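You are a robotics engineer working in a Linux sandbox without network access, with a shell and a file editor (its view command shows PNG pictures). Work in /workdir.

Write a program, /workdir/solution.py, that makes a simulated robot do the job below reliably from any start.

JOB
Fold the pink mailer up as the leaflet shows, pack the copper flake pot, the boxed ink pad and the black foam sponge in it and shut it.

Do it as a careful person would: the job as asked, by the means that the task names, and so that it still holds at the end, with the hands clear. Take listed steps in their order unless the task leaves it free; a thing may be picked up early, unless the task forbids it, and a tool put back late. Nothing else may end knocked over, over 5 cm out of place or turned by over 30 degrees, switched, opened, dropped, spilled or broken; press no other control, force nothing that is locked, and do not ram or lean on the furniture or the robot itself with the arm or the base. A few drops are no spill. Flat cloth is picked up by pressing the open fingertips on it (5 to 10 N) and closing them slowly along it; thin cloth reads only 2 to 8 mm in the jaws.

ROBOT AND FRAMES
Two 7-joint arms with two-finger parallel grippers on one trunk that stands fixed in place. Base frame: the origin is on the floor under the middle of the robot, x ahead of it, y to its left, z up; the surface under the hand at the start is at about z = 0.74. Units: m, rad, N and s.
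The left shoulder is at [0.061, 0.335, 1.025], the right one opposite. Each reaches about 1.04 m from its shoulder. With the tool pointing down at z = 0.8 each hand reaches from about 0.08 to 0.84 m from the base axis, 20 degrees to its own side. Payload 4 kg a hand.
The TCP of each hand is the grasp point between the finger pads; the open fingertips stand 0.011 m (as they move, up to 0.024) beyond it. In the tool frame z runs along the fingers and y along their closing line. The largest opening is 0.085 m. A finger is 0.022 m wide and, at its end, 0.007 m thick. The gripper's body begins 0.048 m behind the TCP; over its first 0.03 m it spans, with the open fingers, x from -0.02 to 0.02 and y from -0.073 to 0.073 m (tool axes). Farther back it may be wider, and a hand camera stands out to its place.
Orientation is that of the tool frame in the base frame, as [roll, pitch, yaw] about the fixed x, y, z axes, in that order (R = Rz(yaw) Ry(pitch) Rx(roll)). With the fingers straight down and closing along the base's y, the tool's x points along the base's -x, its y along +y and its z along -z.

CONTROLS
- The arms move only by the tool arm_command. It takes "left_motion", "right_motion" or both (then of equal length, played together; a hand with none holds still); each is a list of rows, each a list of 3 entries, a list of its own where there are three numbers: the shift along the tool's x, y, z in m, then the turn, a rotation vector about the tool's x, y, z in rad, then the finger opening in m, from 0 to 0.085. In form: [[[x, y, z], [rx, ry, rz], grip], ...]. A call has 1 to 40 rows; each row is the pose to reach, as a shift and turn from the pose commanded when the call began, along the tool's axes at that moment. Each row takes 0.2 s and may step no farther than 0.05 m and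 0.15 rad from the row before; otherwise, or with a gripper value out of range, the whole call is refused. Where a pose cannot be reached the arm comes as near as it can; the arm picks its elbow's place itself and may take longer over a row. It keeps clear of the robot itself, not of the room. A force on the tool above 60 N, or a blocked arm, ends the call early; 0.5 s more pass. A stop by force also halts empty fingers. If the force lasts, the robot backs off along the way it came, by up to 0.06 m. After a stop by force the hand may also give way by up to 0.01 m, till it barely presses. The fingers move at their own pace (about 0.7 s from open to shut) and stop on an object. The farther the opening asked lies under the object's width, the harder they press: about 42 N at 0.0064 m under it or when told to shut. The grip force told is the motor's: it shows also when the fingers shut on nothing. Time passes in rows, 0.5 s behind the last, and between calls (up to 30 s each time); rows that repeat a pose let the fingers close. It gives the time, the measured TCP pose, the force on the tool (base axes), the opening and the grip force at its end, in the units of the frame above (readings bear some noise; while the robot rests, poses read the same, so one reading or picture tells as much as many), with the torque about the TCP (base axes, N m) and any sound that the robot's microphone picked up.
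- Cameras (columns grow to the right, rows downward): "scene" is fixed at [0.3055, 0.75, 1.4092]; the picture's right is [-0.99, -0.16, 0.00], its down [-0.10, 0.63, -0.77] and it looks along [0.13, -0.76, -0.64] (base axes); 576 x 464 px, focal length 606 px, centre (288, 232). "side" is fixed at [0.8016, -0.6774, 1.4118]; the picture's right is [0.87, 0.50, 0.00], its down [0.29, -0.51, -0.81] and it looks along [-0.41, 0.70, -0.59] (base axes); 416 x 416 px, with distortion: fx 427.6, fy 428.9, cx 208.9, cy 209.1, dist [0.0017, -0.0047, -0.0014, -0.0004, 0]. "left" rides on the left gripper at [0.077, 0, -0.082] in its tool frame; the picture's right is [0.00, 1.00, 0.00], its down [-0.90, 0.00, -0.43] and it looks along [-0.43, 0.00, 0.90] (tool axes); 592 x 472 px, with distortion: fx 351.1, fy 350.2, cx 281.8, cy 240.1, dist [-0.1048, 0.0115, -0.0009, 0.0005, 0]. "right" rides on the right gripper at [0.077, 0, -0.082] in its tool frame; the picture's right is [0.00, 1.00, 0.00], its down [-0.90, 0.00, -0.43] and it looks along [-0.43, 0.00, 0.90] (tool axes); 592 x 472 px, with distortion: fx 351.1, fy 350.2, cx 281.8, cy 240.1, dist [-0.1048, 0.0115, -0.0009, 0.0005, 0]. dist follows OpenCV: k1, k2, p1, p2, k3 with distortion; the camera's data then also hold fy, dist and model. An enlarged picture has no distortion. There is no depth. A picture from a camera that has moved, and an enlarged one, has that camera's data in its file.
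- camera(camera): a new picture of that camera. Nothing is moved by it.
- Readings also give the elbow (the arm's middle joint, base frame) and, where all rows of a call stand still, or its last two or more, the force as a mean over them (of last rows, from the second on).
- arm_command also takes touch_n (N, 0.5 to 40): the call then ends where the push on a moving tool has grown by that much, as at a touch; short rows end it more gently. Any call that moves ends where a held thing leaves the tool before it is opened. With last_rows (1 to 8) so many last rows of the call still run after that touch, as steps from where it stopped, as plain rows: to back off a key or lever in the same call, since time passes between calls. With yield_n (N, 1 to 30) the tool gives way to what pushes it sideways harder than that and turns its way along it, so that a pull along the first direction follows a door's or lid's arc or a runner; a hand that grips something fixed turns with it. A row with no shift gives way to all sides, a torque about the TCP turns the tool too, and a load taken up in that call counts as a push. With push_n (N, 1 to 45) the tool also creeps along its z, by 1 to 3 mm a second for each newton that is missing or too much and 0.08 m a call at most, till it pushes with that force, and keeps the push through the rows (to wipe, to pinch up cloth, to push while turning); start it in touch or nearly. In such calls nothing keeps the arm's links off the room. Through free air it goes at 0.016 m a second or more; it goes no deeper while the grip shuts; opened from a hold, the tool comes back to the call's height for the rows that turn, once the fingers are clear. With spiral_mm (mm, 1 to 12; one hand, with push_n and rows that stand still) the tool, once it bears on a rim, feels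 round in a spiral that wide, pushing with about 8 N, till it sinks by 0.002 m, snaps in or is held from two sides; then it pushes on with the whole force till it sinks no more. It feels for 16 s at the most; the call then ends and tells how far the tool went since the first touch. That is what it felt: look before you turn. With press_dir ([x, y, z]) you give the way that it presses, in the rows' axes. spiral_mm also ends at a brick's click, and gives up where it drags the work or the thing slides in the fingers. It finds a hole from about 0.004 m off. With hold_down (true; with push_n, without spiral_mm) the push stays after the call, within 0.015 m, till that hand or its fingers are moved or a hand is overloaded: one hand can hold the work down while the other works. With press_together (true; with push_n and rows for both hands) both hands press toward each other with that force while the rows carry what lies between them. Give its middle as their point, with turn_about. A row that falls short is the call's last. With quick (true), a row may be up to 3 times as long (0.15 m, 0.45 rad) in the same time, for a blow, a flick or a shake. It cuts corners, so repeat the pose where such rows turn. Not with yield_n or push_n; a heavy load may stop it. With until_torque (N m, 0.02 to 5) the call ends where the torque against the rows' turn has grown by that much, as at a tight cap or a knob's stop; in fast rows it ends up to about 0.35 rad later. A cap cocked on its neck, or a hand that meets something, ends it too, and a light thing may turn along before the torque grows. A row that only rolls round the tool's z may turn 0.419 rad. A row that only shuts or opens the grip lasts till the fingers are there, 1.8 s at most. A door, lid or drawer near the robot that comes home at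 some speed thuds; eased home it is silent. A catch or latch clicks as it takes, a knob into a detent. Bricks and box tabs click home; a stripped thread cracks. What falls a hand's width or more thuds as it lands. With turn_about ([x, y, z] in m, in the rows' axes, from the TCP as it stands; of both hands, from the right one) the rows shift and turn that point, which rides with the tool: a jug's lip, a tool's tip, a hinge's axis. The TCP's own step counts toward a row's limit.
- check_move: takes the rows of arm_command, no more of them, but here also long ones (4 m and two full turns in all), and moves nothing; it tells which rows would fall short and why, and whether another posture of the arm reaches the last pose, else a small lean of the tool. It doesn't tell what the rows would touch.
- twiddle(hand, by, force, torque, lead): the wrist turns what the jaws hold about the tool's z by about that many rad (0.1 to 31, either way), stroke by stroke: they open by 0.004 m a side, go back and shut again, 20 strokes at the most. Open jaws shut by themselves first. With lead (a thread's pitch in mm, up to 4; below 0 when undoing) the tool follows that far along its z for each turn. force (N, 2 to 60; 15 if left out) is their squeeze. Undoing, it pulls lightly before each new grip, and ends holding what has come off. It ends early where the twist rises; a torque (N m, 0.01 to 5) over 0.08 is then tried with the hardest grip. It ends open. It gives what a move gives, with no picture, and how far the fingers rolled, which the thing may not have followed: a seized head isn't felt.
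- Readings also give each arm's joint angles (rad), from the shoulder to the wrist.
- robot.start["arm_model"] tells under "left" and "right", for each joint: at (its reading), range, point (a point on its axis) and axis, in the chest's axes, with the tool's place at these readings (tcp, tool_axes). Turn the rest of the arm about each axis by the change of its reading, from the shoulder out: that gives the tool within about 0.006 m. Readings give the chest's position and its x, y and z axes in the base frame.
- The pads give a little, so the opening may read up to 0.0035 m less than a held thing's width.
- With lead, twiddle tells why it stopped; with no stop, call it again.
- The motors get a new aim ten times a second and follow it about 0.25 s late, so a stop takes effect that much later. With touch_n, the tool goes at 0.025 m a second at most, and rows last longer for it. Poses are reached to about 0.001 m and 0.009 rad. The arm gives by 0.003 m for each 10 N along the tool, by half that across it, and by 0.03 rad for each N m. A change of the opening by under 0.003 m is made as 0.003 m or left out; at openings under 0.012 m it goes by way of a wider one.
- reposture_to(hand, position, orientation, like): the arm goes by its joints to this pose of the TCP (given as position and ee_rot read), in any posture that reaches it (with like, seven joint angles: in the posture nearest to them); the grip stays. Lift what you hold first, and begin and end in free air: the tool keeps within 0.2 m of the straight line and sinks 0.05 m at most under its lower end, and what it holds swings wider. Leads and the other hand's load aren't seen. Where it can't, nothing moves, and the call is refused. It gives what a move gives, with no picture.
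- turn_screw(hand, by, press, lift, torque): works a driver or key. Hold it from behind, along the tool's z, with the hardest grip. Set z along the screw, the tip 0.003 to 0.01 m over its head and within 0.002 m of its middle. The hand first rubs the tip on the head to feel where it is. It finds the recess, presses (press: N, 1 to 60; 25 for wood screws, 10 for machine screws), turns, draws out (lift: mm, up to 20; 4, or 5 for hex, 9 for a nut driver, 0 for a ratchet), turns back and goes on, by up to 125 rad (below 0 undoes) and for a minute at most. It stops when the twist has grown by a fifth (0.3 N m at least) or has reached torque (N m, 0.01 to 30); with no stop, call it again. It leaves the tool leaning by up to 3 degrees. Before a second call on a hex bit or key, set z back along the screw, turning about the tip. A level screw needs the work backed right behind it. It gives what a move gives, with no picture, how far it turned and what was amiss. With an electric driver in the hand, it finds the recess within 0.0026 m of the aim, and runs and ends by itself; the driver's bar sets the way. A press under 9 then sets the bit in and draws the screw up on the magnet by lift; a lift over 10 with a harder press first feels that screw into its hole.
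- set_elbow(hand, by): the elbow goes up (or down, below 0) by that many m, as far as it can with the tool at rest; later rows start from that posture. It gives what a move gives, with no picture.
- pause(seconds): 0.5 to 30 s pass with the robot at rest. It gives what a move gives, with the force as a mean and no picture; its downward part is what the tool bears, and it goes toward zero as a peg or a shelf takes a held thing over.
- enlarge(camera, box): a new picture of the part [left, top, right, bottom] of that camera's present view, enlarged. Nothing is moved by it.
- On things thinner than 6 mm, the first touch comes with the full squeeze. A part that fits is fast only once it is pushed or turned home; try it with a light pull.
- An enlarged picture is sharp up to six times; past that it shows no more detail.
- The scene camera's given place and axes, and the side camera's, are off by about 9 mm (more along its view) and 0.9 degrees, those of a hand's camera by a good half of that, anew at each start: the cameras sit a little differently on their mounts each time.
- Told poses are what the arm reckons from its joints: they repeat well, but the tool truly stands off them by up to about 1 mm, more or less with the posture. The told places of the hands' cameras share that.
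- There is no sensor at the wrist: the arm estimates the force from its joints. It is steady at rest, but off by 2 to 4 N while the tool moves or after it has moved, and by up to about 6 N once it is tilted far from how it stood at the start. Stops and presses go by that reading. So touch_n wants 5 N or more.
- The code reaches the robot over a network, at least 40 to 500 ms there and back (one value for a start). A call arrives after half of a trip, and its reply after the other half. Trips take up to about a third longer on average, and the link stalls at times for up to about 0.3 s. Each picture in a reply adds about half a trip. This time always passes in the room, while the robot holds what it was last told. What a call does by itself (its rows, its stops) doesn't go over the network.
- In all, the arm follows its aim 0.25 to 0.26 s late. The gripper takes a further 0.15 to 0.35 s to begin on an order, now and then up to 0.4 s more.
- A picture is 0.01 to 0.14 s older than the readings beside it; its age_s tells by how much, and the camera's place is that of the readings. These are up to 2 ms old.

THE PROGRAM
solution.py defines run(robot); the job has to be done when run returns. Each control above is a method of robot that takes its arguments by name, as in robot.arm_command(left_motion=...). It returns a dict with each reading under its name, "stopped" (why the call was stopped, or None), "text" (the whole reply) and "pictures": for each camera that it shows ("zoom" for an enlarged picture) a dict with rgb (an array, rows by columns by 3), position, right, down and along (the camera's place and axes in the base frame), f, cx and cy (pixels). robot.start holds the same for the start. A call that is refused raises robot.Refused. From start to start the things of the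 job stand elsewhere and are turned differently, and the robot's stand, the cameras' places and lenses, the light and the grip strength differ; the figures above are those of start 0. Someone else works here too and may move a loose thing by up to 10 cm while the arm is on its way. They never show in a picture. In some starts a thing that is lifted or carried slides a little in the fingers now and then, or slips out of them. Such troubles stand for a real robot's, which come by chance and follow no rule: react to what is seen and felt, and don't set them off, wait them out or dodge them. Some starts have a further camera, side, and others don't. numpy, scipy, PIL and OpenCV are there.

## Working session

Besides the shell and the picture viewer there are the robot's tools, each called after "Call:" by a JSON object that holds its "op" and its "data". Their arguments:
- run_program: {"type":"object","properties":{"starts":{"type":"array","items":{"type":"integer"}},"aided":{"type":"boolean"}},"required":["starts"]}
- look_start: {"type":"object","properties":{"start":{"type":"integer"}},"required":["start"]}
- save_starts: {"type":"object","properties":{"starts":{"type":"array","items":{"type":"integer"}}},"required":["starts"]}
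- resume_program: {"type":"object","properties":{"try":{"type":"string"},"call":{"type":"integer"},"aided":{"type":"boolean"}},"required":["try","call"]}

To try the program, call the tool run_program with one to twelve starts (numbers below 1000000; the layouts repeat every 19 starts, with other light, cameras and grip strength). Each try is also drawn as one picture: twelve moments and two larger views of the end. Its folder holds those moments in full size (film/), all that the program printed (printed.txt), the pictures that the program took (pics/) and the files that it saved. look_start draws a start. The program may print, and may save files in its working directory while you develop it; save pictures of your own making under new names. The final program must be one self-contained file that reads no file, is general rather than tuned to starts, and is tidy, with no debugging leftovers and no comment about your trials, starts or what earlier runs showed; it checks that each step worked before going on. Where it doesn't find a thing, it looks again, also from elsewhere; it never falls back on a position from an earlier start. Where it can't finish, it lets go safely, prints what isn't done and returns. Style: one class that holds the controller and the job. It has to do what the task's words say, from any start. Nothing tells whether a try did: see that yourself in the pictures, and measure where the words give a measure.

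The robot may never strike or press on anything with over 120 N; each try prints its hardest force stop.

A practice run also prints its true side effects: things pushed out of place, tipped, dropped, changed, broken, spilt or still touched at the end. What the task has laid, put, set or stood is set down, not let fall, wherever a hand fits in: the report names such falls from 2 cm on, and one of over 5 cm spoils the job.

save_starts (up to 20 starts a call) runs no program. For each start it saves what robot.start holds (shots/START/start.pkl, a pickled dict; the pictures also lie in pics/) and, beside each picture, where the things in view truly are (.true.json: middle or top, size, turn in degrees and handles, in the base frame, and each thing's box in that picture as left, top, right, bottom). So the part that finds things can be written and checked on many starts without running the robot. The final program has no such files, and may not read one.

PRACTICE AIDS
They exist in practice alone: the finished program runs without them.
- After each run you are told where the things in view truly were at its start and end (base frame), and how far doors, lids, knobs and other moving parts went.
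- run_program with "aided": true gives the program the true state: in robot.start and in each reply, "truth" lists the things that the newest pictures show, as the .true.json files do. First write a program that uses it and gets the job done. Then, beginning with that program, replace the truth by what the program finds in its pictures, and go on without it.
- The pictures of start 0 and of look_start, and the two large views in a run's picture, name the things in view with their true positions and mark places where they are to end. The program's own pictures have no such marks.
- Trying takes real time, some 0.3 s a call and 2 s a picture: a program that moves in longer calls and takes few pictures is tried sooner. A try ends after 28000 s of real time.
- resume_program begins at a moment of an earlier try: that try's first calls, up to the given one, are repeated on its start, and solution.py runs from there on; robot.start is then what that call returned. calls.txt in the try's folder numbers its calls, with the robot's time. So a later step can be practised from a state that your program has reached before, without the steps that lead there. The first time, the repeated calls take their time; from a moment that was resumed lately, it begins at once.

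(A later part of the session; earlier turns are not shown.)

View /workdir/tmp/ends_085.png

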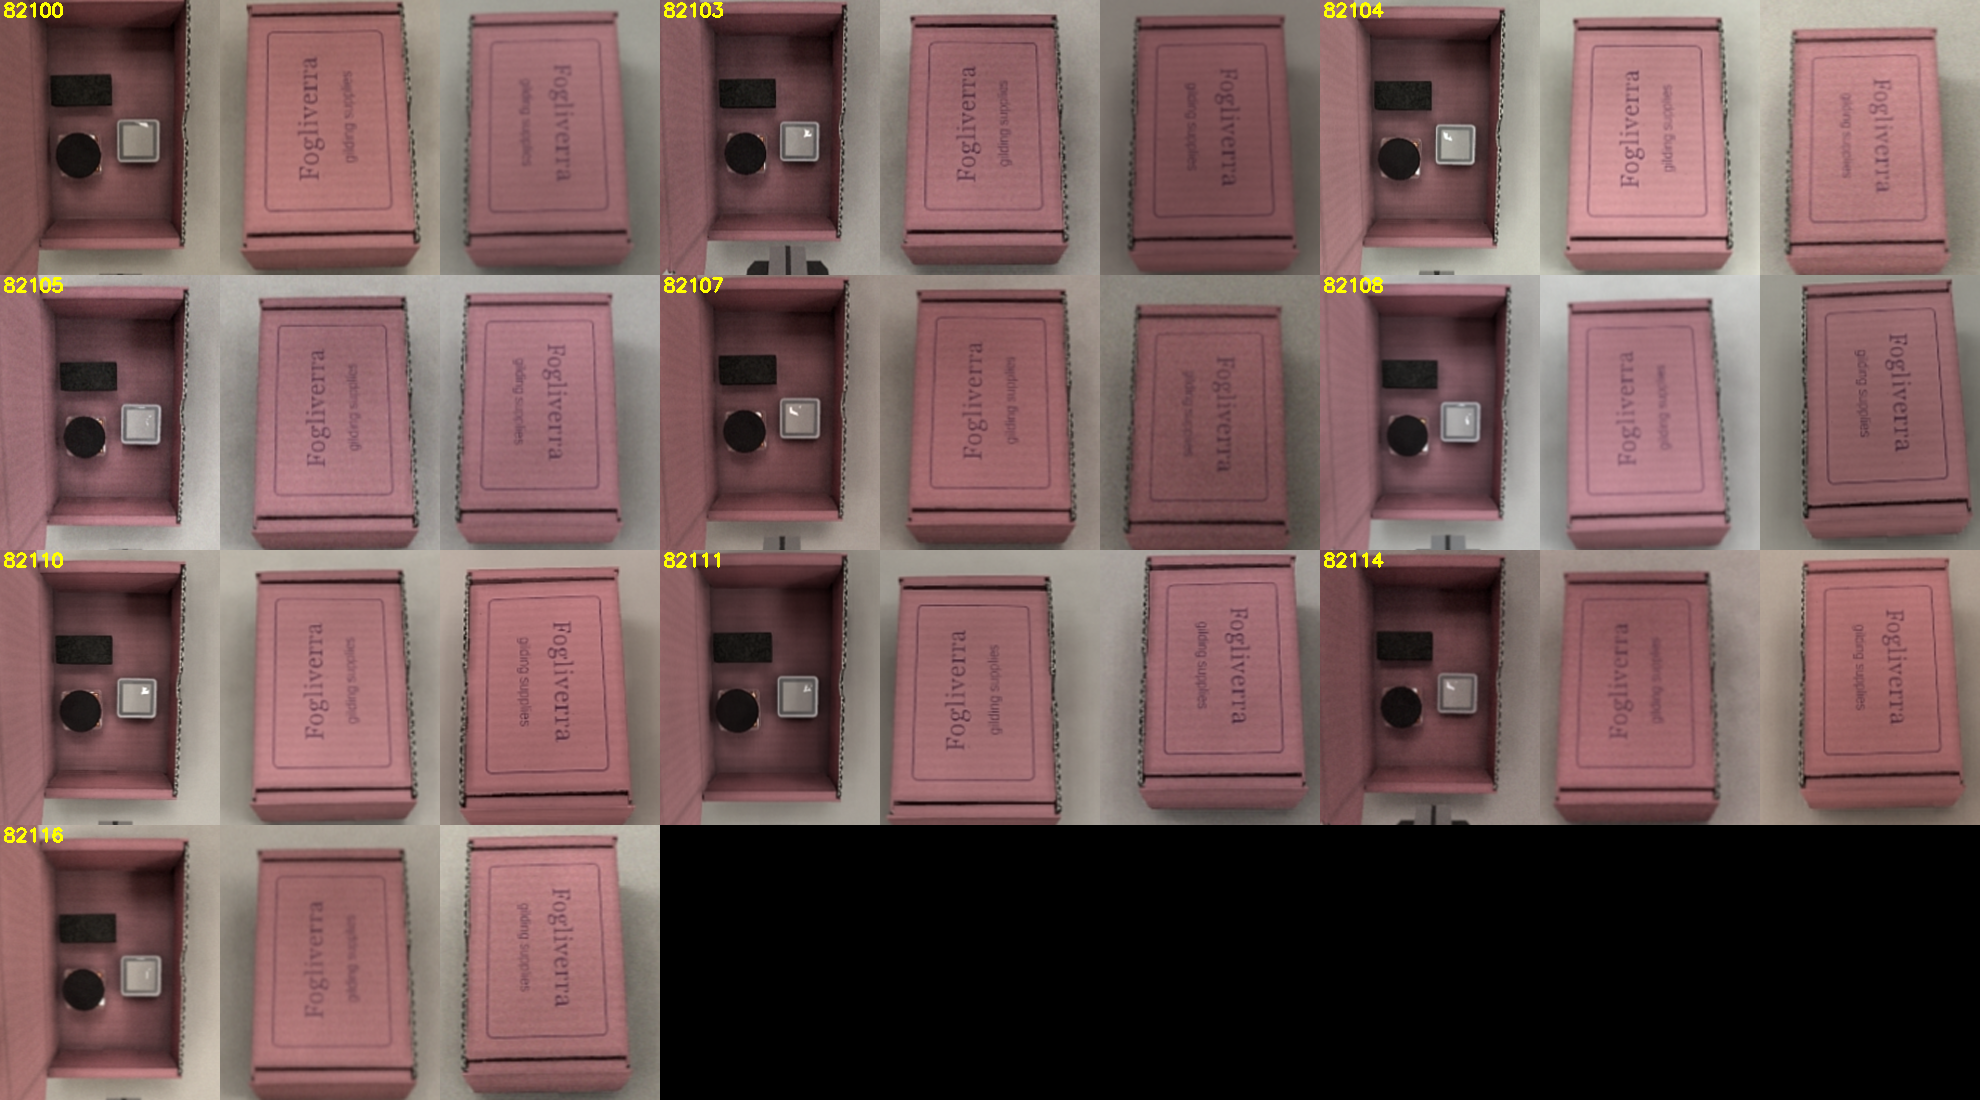

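View /workdir/runs/085_start82113/film.png

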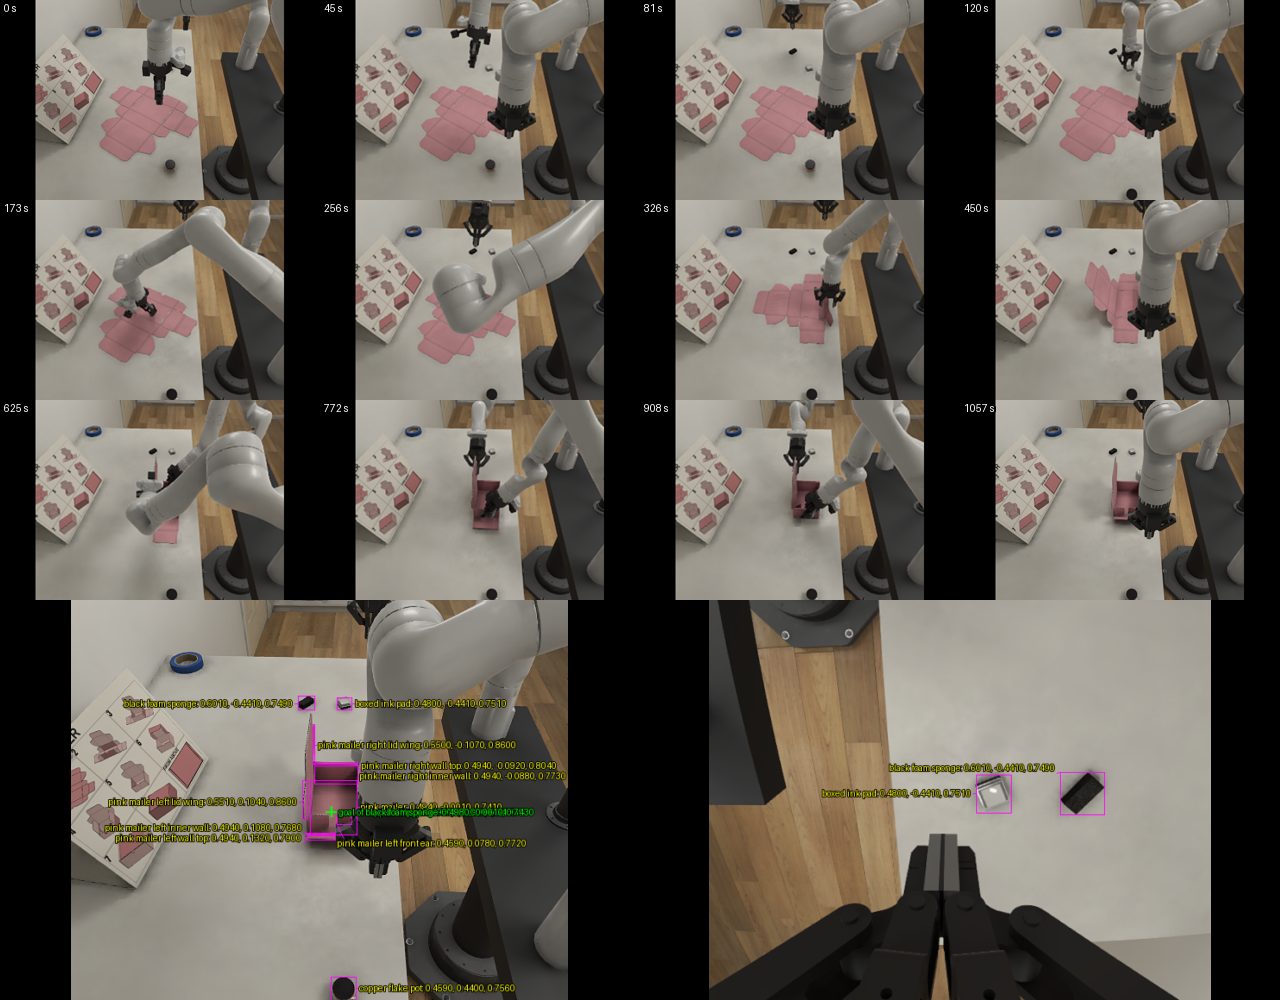

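```bash
cd /workdir && wc -l dev/head.py dev/vis.py dev/body.py dev/st.py; cat dev/st.py
```

```text
   93 dev/head.py
  208 dev/vis.py
  355 dev/body.py
  557 dev/st.py
 1213 total
    # ---- goods

    @staticmethod
    def over_thing(place, height, closing, lean, width, grip):
        """The pose that grips a thing of that width along the direction closing, the hand leaning toward its camera."""
        turn = rot("z", closing - 90) @ rot("y", -lean) @ DOWN
        return A([*place, TABLE + height + 0.007]) - turn @ [0, 0, finger_length(width)], turn, grip

    def plan_grip(self, kind, lean):
        """The hand, closing direction and pose that grip one of the goods with most room for the fingers."""
        thing = self.goods[kind]
        place, width = thing["middle"], GOODS[kind][2]
        s = LEFT if place[1] > 0 else RIGHT
        easiest = 120 if lean and place[0] < 0.42 else 60  # the spin that keeps the wrist off the shoulder
        corners = mailer_corners(*self.origin[:2], self.heading, self.folds)
        others = [good["middle"] for name, good in self.goods.items() if name != kind]
        others += list(corners[corners[:, 2] > TABLE + 0.02, :2])

        def merit(closing):
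            reach = 0.04 * rot("z", closing)[:2, 0]
            room = min([0.05] + [np.linalg.norm(place + way * reach - other) for way in (1, -1) for other in others])
            return room - 1e-5 * abs(s * (closing - 90) - easiest)

        on_its_side = thing["length"] > 1.2 * thing["width"]
        turns = [0, 180] if kind == SPONGE else [90, 270] if on_its_side else [0, 90, 180, 270]
        spins = (s * (thing["angle"] + A(turns)) + 20) % 360 - 20
        for closing in sorted((90 + s * spin for spin in spins if spin < 295), key=merit, reverse=True):
            pose = self.over_thing(place, 0, closing, lean, width, width + 0.028)
            if self.reaches({s: [self.raised(pose, 0.11), pose]}):
                return s, closing, pose
        raise RuntimeError("the " + kind + " is out of reach")

    def pick_up(self, kind, lean):
        """Find one of the goods afresh, see that it lies under the open jaws, and grip it.

        Gives the hand and its closing direction.
        """
        for _ in range(3):
            if kind not in self.goods or not self.look_closer(self.goods.pop(kind)["middle"], kind):
                self.find_goods([kind])
            s, closing, pose = self.plan_grip(kind, lean)
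            view, = self.photograph({s: self.raised(pose, 0.11)})
            if any(np.linalg.norm(thing["middle"] - self.goods[kind]["middle"]) < 0.014 for thing in find_things(view)):
                break
        self.go(s, self.raised(pose, 0.035))
        if not self.go(s, pose, step=0.01, touch_n=14):
            raise RuntimeError("a finger landed on something beside the " + kind)
        self.grip(s, GOODS[kind][2] - (0.012 if kind == SPONGE else 0.009))
        self.note("picked", s)  #D
        if kind != SPONGE and self.opening(s) < self.aim[s][2] + 0.002:
            raise RuntimeError("the fingers missed the " + kind)
        self.picked = s, self.aim[s]
        return s, closing

    def set_down(self, s, pose, leeway):
        """Lower what the hand holds until it stands, at most leeway short of the pose."""
        self.go(s, self.raised(pose, leeway + 0.008), step=0.02, carrying=True)
        self.go(s, self.raised(pose, -0.0005), step=0.01, carrying=True, touch_n=10)
        self.note("set", s)  #D
        if self.aim[s][0][2] > pose[0][2] + leeway:
            raise RuntimeError("something is in the way below")
        self.picked = None

    def in_the_way(self, place):
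        """Whether the blank, as it is turned round, or a folding hand would sweep a place."""
        centres = (self.origin[:2], BENCH[:2], (min(self.origin[0], 0.45), 0))
        return any(np.linalg.norm(place - centre) < room for centre, room in zip(centres, (0.34, 0.42, 0.38)))

    def put_aside(self, kind):
        start = self.goods[kind]["middle"]
        spots = [A([x, np.sign(start[1]) * y]) for x in np.arange(0.36, 0.66, 0.02) for y in np.arange(0.4, 0.54, 0.02)]
        others = [good["middle"] for name, good in self.goods.items() if name != kind]
        spots = [spot for spot in spots if not self.in_the_way(0.97 * spot) and free_table(self.overview, spot)
                 and all(np.linalg.norm(spot - other) > 0.11 for other in others)]
        if not spots:
            raise RuntimeError("no room to put the " + kind + " aside")
        spot = min(spots, key=lambda spot: np.linalg.norm(spot - start))
        s, closing = self.pick_up(kind, 0)
        width = GOODS[kind][2]
        pose = self.over_thing(spot, 0, closing, 0, width, self.aim[s][2])
        self.go(s, self.raised(self.aim[s], 0.04), self.raised(pose, 0.04), step=0.02, carrying=True)
        self.set_down(s, pose, 0.015)
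        self.let_go(s, width + 0.02, 0.09)
        del self.goods[kind]
        self.look_closer(spot, kind)

    def clear_table(self):
        if not self.goods:
            self.find_goods(GOODS, self.overview)
            things = [thing for view in self.overview for thing in find_things(view)]
            self.clutter = [thing["middle"] for thing in things if self.is_stray(thing)]
        elif len(self.goods) < len(GOODS):
            self.find_goods([kind for kind in GOODS if kind not in self.goods])
        for kind in sorted(GOODS, key=lambda kind: -abs(self.goods[kind]["middle"][1])):
            if self.in_the_way(self.goods[kind]["middle"]):
                self.put_aside(kind)

    def table_is_clear(self):
        return all(kind in self.goods and not self.in_the_way(self.goods[kind]["middle"]) for kind in GOODS)

    def is_packed(self, kind):
        """Look into the mailer: the floor shows whether one more thing lies on it."""
        middle = self.origin + self.axes @ [-0.01, 0, 0]
        view, = self.photograph({LEFT: self.viewpoint(middle, tool(LEFT, 90, out=13), 0.37)})
        grid = np.dstack([*(np.indices(FLOOR) - A(FLOOR)[:, None, None] / 2) / 1000, np.full(FLOOR, 0.02)])
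        pixels = project(view, self.origin + grid @ self.axes.T)
        pink = sample(view, "pink", pixels)
        taken = (pink < 0.75 * np.median(pink)) & (sample(view, "clear", pixels) > 0.99)
        floor = cv2.morphologyEx(taken.astype(np.float32), cv2.MORPH_OPEN, np.ones((7, 7)))
        self.note("contents", view, floor)  #D
        self.park(LEFT)
        if floor.sum() > self.floor.sum() + 380:
            self.packed.add(kind)
        self.floor = floor
        self.goods = {name: good for name, good in self.goods.items() if name not in self.packed}
        return kind in self.packed

    def slot(self, kind):
        """The thing's own place in the mailer or, if that is taken, the freest one that the hand fits into."""
        own, length, width, lean = GOODS[kind]
        crowd = cv2.blur(self.floor, (int(1000 * width) + 16, int(1000 * length) + 8))
        u, v = (np.indices(FLOOR) - A(FLOOR)[:, None, None] / 2) / 1000
        rearmost = 0.049 - length / 2 if lean else -0.01
        fits = (u > length / 2 - 0.046) & (u < rearmost) & (np.abs(v) < 0.046 - width / 2)
        best = np.argmin(np.where(fits, np.maximum(crowd - 0.03, 0) + np.hypot(u - own[0], v - own[1]), np.inf))
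        return A([u.flat[best], v.flat[best], 0.0]), crowd.flat[best] > 0.03

    def pack(self, kind):
        *_, width, lean = GOODS[kind]
        spot, crowded = self.slot(kind)
        s, _ = self.pick_up(kind, lean)
        place = (self.origin + self.axes @ spot)[:2]
        pose = self.over_thing(place, CARD, self.heading + 90, lean, width, self.aim[s][2])
        above = self.raised(pose, 0.085)
        beside = above[0] + self.axes @ [-0.02, s * 0.16, 0], *above[1:]
        self.go(s, self.raised(self.aim[s], 0.04), self.raised(beside, -0.045), beside, above, step=0.03, carrying=True)
        self.set_down(s, pose, 0.035 if crowded else 0.015)
        if crowded and self.opening(s) > self.aim[s][2] + 0.002:
            self.packed.add(kind)
        self.grip(s, (width if kind == SPONGE else self.opening(s)) + 0.007)
        self.go(s, (*above[:2], self.aim[s][2]), (*beside[:2], self.aim[s][2]), step=0.02)

    # ---- folds

    def on_base(self, s, v, lean):
        """Both fingertips on the base, the hand leaning away from the front wall."""
        spin = (180 + s * self.heading + 42) % 360 - 42
        turn = rot("z", s * (np.clip(spin, -20, 295) - spin)) @ tool(s, 180, back=lean)
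        return self.against([0.03, v, CARD], [0, 0, -1], turn, OPEN)

    def hold_base(self, s, pose):
        self.go(s, self.upright_over(s, pose, 0.14), self.raised(pose, 0.04), self.raised(pose, 0.005))
        self.go(s, self.raised(pose, -0.008), step=0.006)
        self.bear_down(s, 42)

    def front_finger(self, s, lean, tilt=0.0):
        """The shut fingers' back toward the front wall, in the spin that suits this wrist."""
        return rot("y", lean) @ tool(s, 90 if 0 <= (90 + s * self.heading) % 360 < 200 else 270, out=tilt)

    def at_front_edge(self, s, v, angle, radius, height=-0.0015):
        a = np.radians(angle)
        return self.at([-0.0632 - radius * np.cos(a), v, height + radius * np.sin(a)], self.front_finger(s, 3), 0.0)

    def lift_front_edge(self, s, v):
        """Push on the front wall's cut edge and lift it by friction, so that a finger can get under."""
        tip = partial(self.at_front_edge, s, v)
        self.go(s, tip(0, 0.07, 0.12), tip(0, 0.07, 0.006))
        self.go(s, tip(0, 0.07), tip(0, 0.048), step=0.004)
        self.note("preload", s)  #D
        self.go(s, *[tip(a, 0.048) for a in range(5, 56, 10)], step=0.004)
        self.go(s, tip(55, 0.07), tip(40, 0.1), step=0.02)

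    def front_sweep(self, s, v, tilt, to):
        """The way in behind the front wall, and the arc that pushes it round."""
        turn, start = self.front_finger(s, -25, tilt), self.folds["front"]
        arc = [self.behind("front", (-0.107, v), {"front": a}, turn) for a in np.linspace(max(20, start - 25), to, 10)]
        if start < 45:
            way_in = [self.against([u, v, z], [0, 0, -1], turn, 0.0)
                      for u, z in ((-0.135, 0.04), (-0.133, 0.0005), (-0.112, 0.0005))]
        else:
            way_in = [(arc[0][0] + self.axes @ [-0.02, 0, z], *arc[0][1:]) for z in (0.05, 0.01)]
        return [self.upright_over(s, way_in[0], 0.08), *way_in], arc

    def plan_front(self, lean, to):
        """Which hand pushes the front wall, where along it and how tilted, and the other hand's pose on the base."""
        first = RIGHT if (self.origin + self.axes @ [0.3, 0, 0])[1] > 0 else LEFT
        for less, tilt, side, s in product((0, 7), (0, 20, -20, 35, -35), (1, -1), (first, -first)):
            v, hold = side * s * 0.035, self.on_base(-s, side * s * 0.015, lean - less)
            way_in, arc = self.front_sweep(s, v, tilt, to)
            lift = [self.at_front_edge(s, v, 0, 0.07, height) for height in (0.12, 0) if self.folds["front"] < 6]
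            holder = [self.upright_over(-s, hold, 0.14), self.raised(hold, 0.04), hold]
            if self.reaches({-s: holder, s: lift + way_in + arc[::3]}):
                self.note("plan", s, v, tilt)  #D
                return s, v, tilt, hold
        raise RuntimeError("the front wall is out of reach")

    def push_front(self, lean, to):
        s, v, tilt, hold = self.plan_front(lean, to)
        self.hold_base(-s, hold)
        if self.folds["front"] < 6:
            self.lift_front_edge(s, v)
            self.locate({"front": 12}, [s])
            if self.folds["front"] < 4.5:
                raise RuntimeError("the front wall's edge did not lift")
        way_in, arc = self.front_sweep(s, v, tilt, to)
        self.go(s, *way_in[:2])
        self.go(s, *way_in[2:], *arc, step=0.015)
        self.note("pushed", s)  #D
        self.go(s, *arc[-2:0:-1], self.raised(arc[1], 0.06), step=0.02)
        self.ease_off(-s)

    def front_grip(self, s, v, slant, fold, grip=0.0, gap=0.0):
        return self.astride(s, "front", (-0.085, s * v), {"front": fold}, slant, grip, gap)

    def pinch_front(self, s, v, slant, fold):
        """Take the front wall by its faces, as a handle; that stands it up and draws the base along."""
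        pose = partial(self.front_grip, s, v, slant, fold)
        drawn = 0.045 * (np.cos(np.radians(self.folds["front"])) - np.cos(np.radians(fold)))
        self.origin = self.origin - drawn * self.axes[:, 0]
        self.go(s, self.raised(pose(0.05, 0.05), 0.04), pose(0.05, 0.05), pose(0.05))
        self.pinch(s)
        return pose

    def pinch(self, s):
        self.grip(s, 0.0)
        if not 0.001 < self.opening(s) < 0.007:
            raise RuntimeError("the fingers did not close on the card")

    def slide_to(self, s, pose, origin):
        """Slide the mailer, held in pose(), to origin and turn it square to the robot."""
        start, heading, stops = self.origin, self.heading, []
        for k in np.linspace(0, 1, 2 + int(abs(heading) / 5))[1:]:
            self.origin, self.heading = start + min(2 * k, 1) * (origin - start), heading * (1 - k)
            stops.append(pose())
        self.go(s, *stops, step=0.015, pace=0.08)

    def plan_handle(self):
        """A hand, a place on the front wall and a slant in which it can take the wall and turn the mailer square."""
        first = LEFT if self.heading > 0 else RIGHT
        for slant, s in product((0, 20, -20), (first, -first)):
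            v = 0.03 if slant >= 0 else -0.03
            pose = self.front_grip(s, v, slant, 88)
            if s * self.heading > -100 and self.reaches({s: [self.raised(pose, 0.1), pose]}):
                self.note("plan", s, v, slant)  #D
                return s, v, slant
        raise RuntimeError("the front wall is out of reach")

    def square_up(self, x):
        s, v, slant = self.plan_handle()
        self.slide_to(s, self.pinch_front(s, v, slant, 88), A([x, 0, TABLE]))
        self.let_go(s)

    def recentre(self):
        """Bring the open mailer back to the bench if it has been pushed askew."""
        if self.folds["lid"] < 20 and (abs(self.heading) > 9 or np.linalg.norm(self.origin - BENCH) > 0.04):
            self.square_up(BENCH[0])
            self.locate()

    def is_square(self):
        return abs(self.heading) < 8 and abs(self.origin[1]) < 0.03 and self.origin[0] < 0.5

    def crease_back(self, s=RIGHT):
        """One hand tips the blank by its front wall, so that the other can take the back wall and fold it."""
        def pose(fold, grip=0.0, gap=0.0, roll=0.0):
            return self.rolled(self.astride(s, "back", (0.1, s * 0.082), {"back": fold}, 62, grip, gap), -s, roll)

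        level = self.pinch_front(-s, 0.04, 0, 88)()
        ready = pose(0, 0.05, 0.08, 17)
        self.move({-s: [self.rolled(level, -s, 17)], s: [self.raised(ready, 0.1)]})
        self.go(s, ready, pose(0, 0.05, 0, 17))
        self.pinch(s)
        for fold, roll in ((15, 17), (30, 11), (45, 5), (60, 0)):
            self.move({s: [pose(fold, roll=roll)], -s: [self.rolled(level, -s, roll)]}, pace=0.07)
        self.let_go(-s)
        self.park(-s)
        self.go(s, pose(75), pose(90))
        self.slide_to(s, lambda: pose(90), BENCH)
        self.go(s, *map(pose, np.linspace(90, 138, 6)), step=0.02)
        self.note("back", s)  #D
        self.go(s, *map(pose, np.linspace(130, 75, 6)))
        self.let_go(s, distance=0.08)
        self.park(s)
        self.settle_arms()

    def push_ear(self, s, wall, upright):
        """Push an ear right round against its wall, so that it stays square when it springs back."""
        ear = (wall + " ear", s)

        def pose(fold):
            if wall == "front":
                u, out, back = -0.09, np.interp(fold, [-60, 20], [0, 48]), np.interp(fold, [-60, 20, 175], [0, 15, 20])
            else:
                u, out, back = 0.086, np.interp(fold, [0, 175], [60, 56]), np.interp(fold, [0, 175], [0, -12])
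            return self.behind(ear, (u, s * 0.127), {wall: upright, ear: fold}, tool(s, 20, out, back))

        first = min(self.folds[ear] - 30, 30)
        ready = self.drawn_back(pose(first), 0.06)
        self.go(s, self.raised(ready, 0.03), ready, pose(first))
        self.go(s, *map(pose, np.linspace(first, 178, 15)), step=0.02)
        self.note("ear", s)  #D
        self.go(s, pose(150), pose(120), pose(90), self.drawn_back(pose(80), 0.07), step=0.02)

    def fold_front_ear(self, s):
        self.slide_to(-s, self.pinch_front(-s, 0.06, 10, 85), BENCH)
        self.push_ear(s, "front", 85)
        self.let_go(-s)

    def lid_pose(self, s, fold, grip=0.0, gap=0.0):
        """The hand astride the lid's side; the lid's own crease gives a little as the back wall is raised by it."""
        folds = {"back": fold, "lid": np.interp(fold, [55, 87], [0, 3.5])}
        return self.astride(s, "lid", (0.196, s * 0.05), folds, 60, grip, gap)

    def hold_lid(self, s, to):
        self.recentre()
        start = self.folds["back"] + 0.5 * self.folds["lid"]
        ready = self.lid_pose(s, start, 0.06, 0.11)
        self.go(s, self.raised(ready, 0.05), ready, self.lid_pose(s, start, 0.06))
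        self.pinch(s)
        self.go(s, *[self.lid_pose(s, fold) for fold in np.linspace(start, to, 4)], step=0.02)
        self.slide_to(s, lambda: self.lid_pose(s, to), BENCH)

    def fold_back_ear(self, s):
        self.hold_lid(-s, 75)
        self.push_ear(s, "back", 75)
        self.let_go(-s, distance=0.11)

    def side_finger(self, s, point, lean, grip=0.0):
        """The pose with the inner fingertip at point and the hand leaning outward."""
        return self.at(point, tool(s, 0 if grip else 10, out=lean), grip, (0, -s * (grip / 2 + 0.003), 0))

    @staticmethod
    def side_spot(s, outer, curl):
        """Where a fingertip bears on the inner wall as the side is rolled."""
        frame, shift = panel_frame(("inner", s), {("outer", s): outer, ("top", s): curl / 2, ("inner", s): curl / 2})
        return frame @ [-0.012, s * 0.2, -0.003] + shift

    def side_astride(self, s, curl):
        point, lean = self.side_spot(s, 90, curl), np.interp(curl, [50, 90, 135, 180], [58, 36, 14, 0])
        return self.side_finger(s, point, lean, (0.098 - s * point[1]) / np.cos(np.radians(lean)) - 0.006)

    def sweep_side(self, s):
        """Tip the blank to let a finger under its flat side, then sweep that over until the jaws are astride it."""
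        level = self.aim[-s]
        ready, under = (self.side_finger(s, [-0.012, s * v, 0.012], 52) for v in (0.245, 0.2))
        arc = [self.side_finger(s, self.side_spot(s, a, a / 2), 52) for a in (22, 36, 50)]
        arc += [self.side_finger(s, self.side_spot(s, 50 + 38 * k, 25 + 25 * k), 52 + 6 * k, 0.012 + 0.045 * k)
                for k in np.linspace(0, 1, 10)]
        self.move({-s: [self.rolled(level, -s, 7)], s: [self.raised(ready, 0.08), ready]})
        self.go(s, under, step=0.02)
        self.move({-s: [level], s: arc[:1]}, step=0.015)
        self.go(s, *arc[1:], step=0.02)

    def catch_side(self, s, curl):
        """Get the jaws astride a side that is already curled, and stand it up."""
        pose, slack = self.side_astride(s, curl), np.clip(90 - self.folds["outer", s], 0, 42)
        arc = [self.rolled((*pose[:2], pose[2] + 0.012 * k), s, slack * k, 0.0935) for k in np.linspace(1, 0, 5)]
        ready = self.drawn_back(arc[0], 0.06)
        self.go(s, self.raised(ready, 0.06), ready)
        self.go(s, *arc, step=0.02)

    def roll_side(self, s):
        curl = min(self.folds["top", s] + self.folds["inner", s] - 15, 145)
        if curl < 45:
            self.sweep_side(s)
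        else:
            self.catch_side(s, curl)
        self.note("side88")  #D
        self.go(-s, self.lid_pose(-s, 87), step=0.01)
        self.go(s, *[self.side_astride(s, curl) for curl in np.linspace(max(curl, 55), 150, 20)])
        self.note("side180")  #D

    def clamp_pose(self, s, height, grip):
        """The jaws deep astride a rolled side wall, pitched so that the palm lies over its top."""
        return *self.at([0.026, s * 0.0902, height], tool(s, 0, back=-35), 0.0)[:2], grip

    def press_tabs(self, s):
        """Squeeze the wall flush, then ease the jaws and let the palm press its tabs down into their slots.

        Tabs click before they are all the way in, so the press outlasts the click. Tells whether they are home.
        """
        self.grip(s, 0.003)
        self.grip(s, 0.0075)
        self.go(s, self.clamp_pose(s, 0.005, 0.0075), step=0.003)
        for newtons in (37, 44, 50, 55, 55, 55):
            if self.clicks:
                break
            self.bear_down(s, newtons)
            self.go(s, *[self.aim[s]] * 8)
        latched = self.clicks > 0
        if latched:
            self.bear_down(s, newtons)
            self.go(s, *[self.aim[s]] * 24)
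        self.note("seat", s)  #D
        self.go(s, self.clamp_pose(s, 0.017, 0.0075), step=0.01)
        return latched

    def prop_front(self, s):
        """Leave the lid to push the front wall upright, or its ear would hold up the clamped side wall's top."""
        def pose(u):
            return self.against([u, -s * 0.03, 0.052], [1, 0, 0], tool(s, 0, out=52, back=-10), 0.0)

        held, ready = self.aim[s], self.drawn_back(pose(-0.08), 0.08)
        self.let_go(s, distance=0.11)
        clear = self.aim[s]
        self.go(s, self.raised(ready, 0.08), ready, pose(-0.08))
        self.go(s, pose(-0.03), step=0.005, touch_n=20)
        self.note("prop", s)  #D
        self.go(s, pose(-0.08), self.drawn_back(pose(-0.08), 0.15), clear, (*held[:2], clear[2]))
        self.pinch(s)

    def fold_side(self, s):
        self.hold_lid(-s, 72)
        self.clicks = 0
        self.roll_side(s)
        self.go(s, self.clamp_pose(s, 0.019, 0.04), self.clamp_pose(s, 0.021, 0.02), step=0.01)
        for again in range(4):
            if again:
                self.grip(s, 0.003)
                self.prop_front(-s)
            if self.press_tabs(s):
                break
        else:
            print(f"The tabs of the {HAND[s]} side wall were not heard to click home.")
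        self.let_go(s, 0.035, 0.08)
        self.let_go(-s, distance=0.11)

    def push_tuck(self, s):
        def pose(fold):
            return self.behind("tuck", (0.272, s * 0.03), {"back": 87, "lid": 3.5, "tuck": fold}, tool(s, 90, out=15))

        self.go(s, self.raised(pose(-25), 0.06), pose(-25))
        self.go(s, *map(pose, np.linspace(-25, 118, 10)), step=0.02)
        self.go(s, pose(90), pose(60), self.raised(pose(45), 0.04), step=0.02)

    def pinch_wing(self, s, folds):
        """One finger leads the wing round while the other backs the lid, until the two are pinched flat."""
        lid, corner = panel_frame("lid", folds)
        turn = lid @ rot("y", 90) @ tool(s, 90, out=75)

        def pose(fold):
            a = np.radians(fold)
            inward, aside = 0.04 * np.sin(a) - 0.004 * np.cos(a), 0.04 * np.cos(a) + 0.003 * np.sin(a)
            grip = max(inward, 0.0) + 0.001
            tip = lid @ [0.183, s * (0.082 + aside), min(inward, 0) + grip / 2 - 0.001] + corner
            return self.at(tip, turn, grip if grip > 0.012 else 0.0)

        ready = self.drawn_back(pose(-30), 0.05)
        self.go(s, self.raised(ready, 0.12), ready, pose(-30))
        self.go(s, *map(pose, np.linspace(-30, 100, 14)), *map(pose, np.linspace(105, 175, 15)), step=0.02)
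        self.grip(s, 0.0)
        self.note("wing", s)  #D
        self.go(s, *map(pose, np.linspace(165, 80, 8)), self.drawn_back(pose(80), 0.04), step=0.02)

    def fold_tuck_and_wing(self):
        self.hold_lid(LEFT, 87)
        self.push_tuck(RIGHT)
        self.park(RIGHT)
        self.pinch_wing(RIGHT, {"back": 87, "lid": 3.5})
        self.let_go(LEFT, distance=0.11)

    def steady_box(self, s):
        """Two fingertips press on the outer edge of a side wall's top, clear of the lid's way."""
        self.recentre()
        pose = self.at([-0.001, s * 0.099, 0.0655], tool(s, 270, out=15), OPEN)
        self.go(s, self.raised(pose, 0.1), self.raised(pose, 0.008))
        self.go(s, self.raised(pose, -0.006), step=0.005)
        self.bear_down(s, 38)

    def fold_last_wing(self):
        self.steady_box(RIGHT)
        self.pinch_wing(LEFT, {"back": self.folds["back"], "lid": self.folds["lid"]})
        self.ease_off(RIGHT)

    def over_corner(self, s, lid, tuck, on_tuck, on_lid):
        """One fingertip on the tuck flap and the other on the lid, at these distances from their crease."""
        folds = {"back": 89, "lid": lid, "tuck": tuck}
        spots = ((panel_frame("tuck", folds), on_tuck), (panel_frame("lid", folds), -on_lid))
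        front, back = (frame @ [0.2295 + distance, s * 0.03, 0] + shift for (frame, shift), distance in spots)
        span = back - front
        grip = np.linalg.norm(span)
        lean = min(np.degrees(np.arctan2(-span[2], span[0])), np.interp(lid, [5, 35], [0, 20]))
        return self.at(front + rot("y", lean) @ [grip / 2, 0, 0], tool(s, 270, back=lean), grip)

    def shut_lid(self, s=LEFT):
        """The open jaws ride on the corner of lid and tuck flap, and steer the flap in behind the front wall."""
        def press(lid):
            frame, shift = panel_frame("lid", {"back": 89, "lid": lid})
            return self.at(frame @ [0.195, s * 0.03, 0] + shift - [0.032, 0, 0], tool(s, 270), 0.06)

        self.steady_box(-s)
        ajar, slack = self.folds["back"] + self.folds["lid"] - 89, min(self.folds["tuck"], 55)
        stages = [(ajar, slack - 14, 0.02), (ajar + 4, slack + 8, 0.02), (ajar + 8, 70, 0.02),
                  (max(ajar + 8, 18), 75, 0.02), (max(ajar + 5, 30), 88, 0.028), (max(ajar, 38), 108, 0.036),
                  (46, 118, 0.04), (56, 118, 0.04)]
        poses = [self.over_corner(s, lid, tuck, 0.037, on_lid) for lid, tuck, on_lid in stages]
        poses += [self.over_corner(s, *stage, 0.04) for stage in ((63, 118, 0.035), (69, 110, 0.026), (77, 102, 0.015))]
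        self.go(s, self.raised(poses[0], 0.06), poses[0])
        self.go(s, *poses[1:], step=0.005, pace=0.05)
        self.note("lid75")  #D
        self.go(s, press(80), press(86), press(93), step=0.006)
        self.note("home")  #D
        self.go(s, self.raised(press(90), 0.05), step=0.01)
        self.ease_off(-s)

    # ---- the job

    def steps(self):
        """The steps in their order: name, action, the folds it should leave and any further check."""
        yield "clear room round the blank", self.clear_table, {}, self.table_is_clear
        yield "raise the front wall", partial(self.push_front, 16, 125), {"front": 62}
        yield "turn the blank square", lambda: self.square_up(np.clip(self.origin[0], 0.39, 0.45)), {}, self.is_square
        creased = {"front": 82, ("front ear", LEFT): -29, ("front ear", RIGHT): -29}
        yield "crease the front wall", partial(self.push_front, 30, 170), creased
        yield "raise the back wall", self.crease_back, {"back": 60}
        for wall, fold in (("front", self.fold_front_ear), ("back", self.fold_back_ear)):
            for s in HAND:
                yield f"fold the {HAND[s]} {wall} ear", partial(fold, s), {(wall + " ear", s): 90}
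        for s in (RIGHT, LEFT):
            rolled = {"front": 89, "back": 88, ("outer", s): 90, ("top", s): 89, ("inner", s): 91}
            yield f"roll the {HAND[s]} side wall", partial(self.fold_side, s), rolled
        for kind in GOODS:
            yield "pack the " + kind, partial(self.pack, kind), {}, partial(self.is_packed, kind)
        yield "fold the tuck flap and the right wing", self.fold_tuck_and_wing, {"tuck": 52, ("wing", RIGHT): 98}
        yield "fold the left wing", self.fold_last_wing, {("wing", LEFT): 98}
        shut = {"back": 89, "lid": 90, "tuck": 89, ("wing", LEFT): 95, ("wing", RIGHT): 95}
        yield "shut the lid", self.shut_lid, shut, lambda: self.folds["back"] + self.folds["lid"] > 175

    def attempt(self, name, action, folds, check=lambda: True):
        """Do a step, look whether it worked, and do it again if not."""
        for _ in range(4):
            try:
                self.settle_arms()
                action()
                self.locate(folds)
            except self.troubles as trouble:
                print(f"While trying to {name}: {trouble}")
                self.back_off()
                self.locate(folds)
            if all(np.sign(fold) * (fold - self.folds[panel]) < 11 for panel, fold in folds.items()) and check():
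                return
            self.note("again")  #D
        raise RuntimeError("could not " + name)

    def run(self):
        steps = list(self.steps())
        try:
            self.survey()
            while steps:
                self.note("step", steps[0][0])  #D
                self.attempt(*steps[0])
                del steps[0]
            print("The mailer is folded, packed and shut.")
        except self.troubles as trouble:
            self.note("abort")  #D
            with suppress(*self.troubles):
                self.back_off()
            print(f"Stopped: {trouble}. Not done: " + "; ".join(step[0] for step in steps))
```

```bash
cd /workdir && wc -l runs/085_start82113/calls.txt; ls runs/085_start82113/pics | grep png | tr '\n' ' '; cat dev/x14.py; cat dev/mk.py; cat dev/final.py
```

```text
498 runs/085_start82113/calls.txt
000_left.png 000_right.png 000_scene.png 000_side.png 005_left.png 006_right.png 009_left.png 010_right.png 014_left.png 016_left.png 019_left.png 023_right.png 025_right.png 028_right.png 034_left.png 038_right.png 040_right.png 043_right.png 046_right.png 059_right.png 062_left.png 066_left.png 079_left.png 082_right.png 086_right.png 098_right.png 101_left.png 102_right.png 120_right.png 131_left.png 132_right.png 149_right.png 160_left.png 161_right.png 173_left.png 174_right.png 191_left.png 192_right.png 212_left.png 213_right.png 242_left.png 243_right.png 257_left.png 258_right.png 273_left.png 274_right.png 289_left.png 290_right.png 305_left.png 306_right.png 346_left.png 347_right.png 463_left.png 464_right.png 492_left.png 493_right.png 520_left.png 521_right.png 547_left.png 548_right.png def run(robot):
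    b=Dev(robot,238); b.origin=BENCH; b.heading=0.0; s=RIGHT
    b.aim={RIGHT:b.clamp_pose(s,0.021,0.0075),LEFT:b.lid_pose(LEFT,87)}
    b.go(s, b.clamp_pose(s, 0.005, 0.0075), step=0.003)
    for n in (37,44,50,55,55,55,55,55,55):
        b.bear_down(s,n); b.go(s,*[b.aim[s]]*8); b.rep('held',s)
        if b.clicks: b.truth('held',cams=('scene','side','right'))
    b.go(s, b.clamp_pose(s, 0.017, 0.0075), step=0.01)
    b.let_go(s,0.035,0.08); b.let_go(-s,distance=0.11); b.truth('free')
"""mk.py [last=N] [from=RUN:STEP] [watch=a,b] [peek=a,b] [x=file]"""
import sys,pickle,py_compile,numpy as np
np.set_printoptions(legacy='1.25')
o=dict(a.split('=') for a in sys.argv[1:]); R=lambda n:open('/workdir/dev/%s.py'%n).read()
st=None; first=0
if 'from' in o:
    r,first,*k=o['from'].split(':'); first=int(first); st=pickle.load(open('/workdir/runs/%s/states.pkl'%r,'rb'))[int(k[0]) if k else first]; print('resume',r,'call',st['n'])
cfg='STATE=%r\nFIRST=%d;LAST=%s;WATCH=%r;PEEK=%r\n'%(st,first,o.get('last',99),o.get('watch','').split(','),o.get('peek','').split(','))
open('/workdir/solution.py','w').write(R('head')+R('vis')+R('body')+R('st')+R('dbg')+cfg+(R(o['x']) if 'x' in o else '')); py_compile.compile('/workdir/solution.py',doraise=True)
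import py_compile,re
R=lambda n:open('/workdir/dev/%s.py'%n).read().strip('\n')
doc='''"""Fold the pink mailer, pack the pot, the sponge and the ink pad in it, and shut it.

The hands' cameras fit a model of the blank to its pink outline, which gives its
place and the angle of every crease. One hand holds the card while the other
folds it, far enough past square that it springs back to square. Every step is
measured afterwards and done again if it fell short.
"""
'''
t=doc+R('head')+'\n\n\n'+R('vis')+'\n\n\n'+R('body')+'\n\n'+R('st')+'\n\n\ndef run(robot):\n    Job(robot).run()\n'
t=''.join(l for l in t.splitlines(True) if not l.rstrip().endswith('#D'))
assert 'note(' not in t and 'truth' not in t
open('/workdir/solution.py','w').write(t); py_compile.compile('/workdir/solution.py',doraise=True); print(len(t.splitlines()),'lines; longest',max(map(len,t.splitlines())))
```

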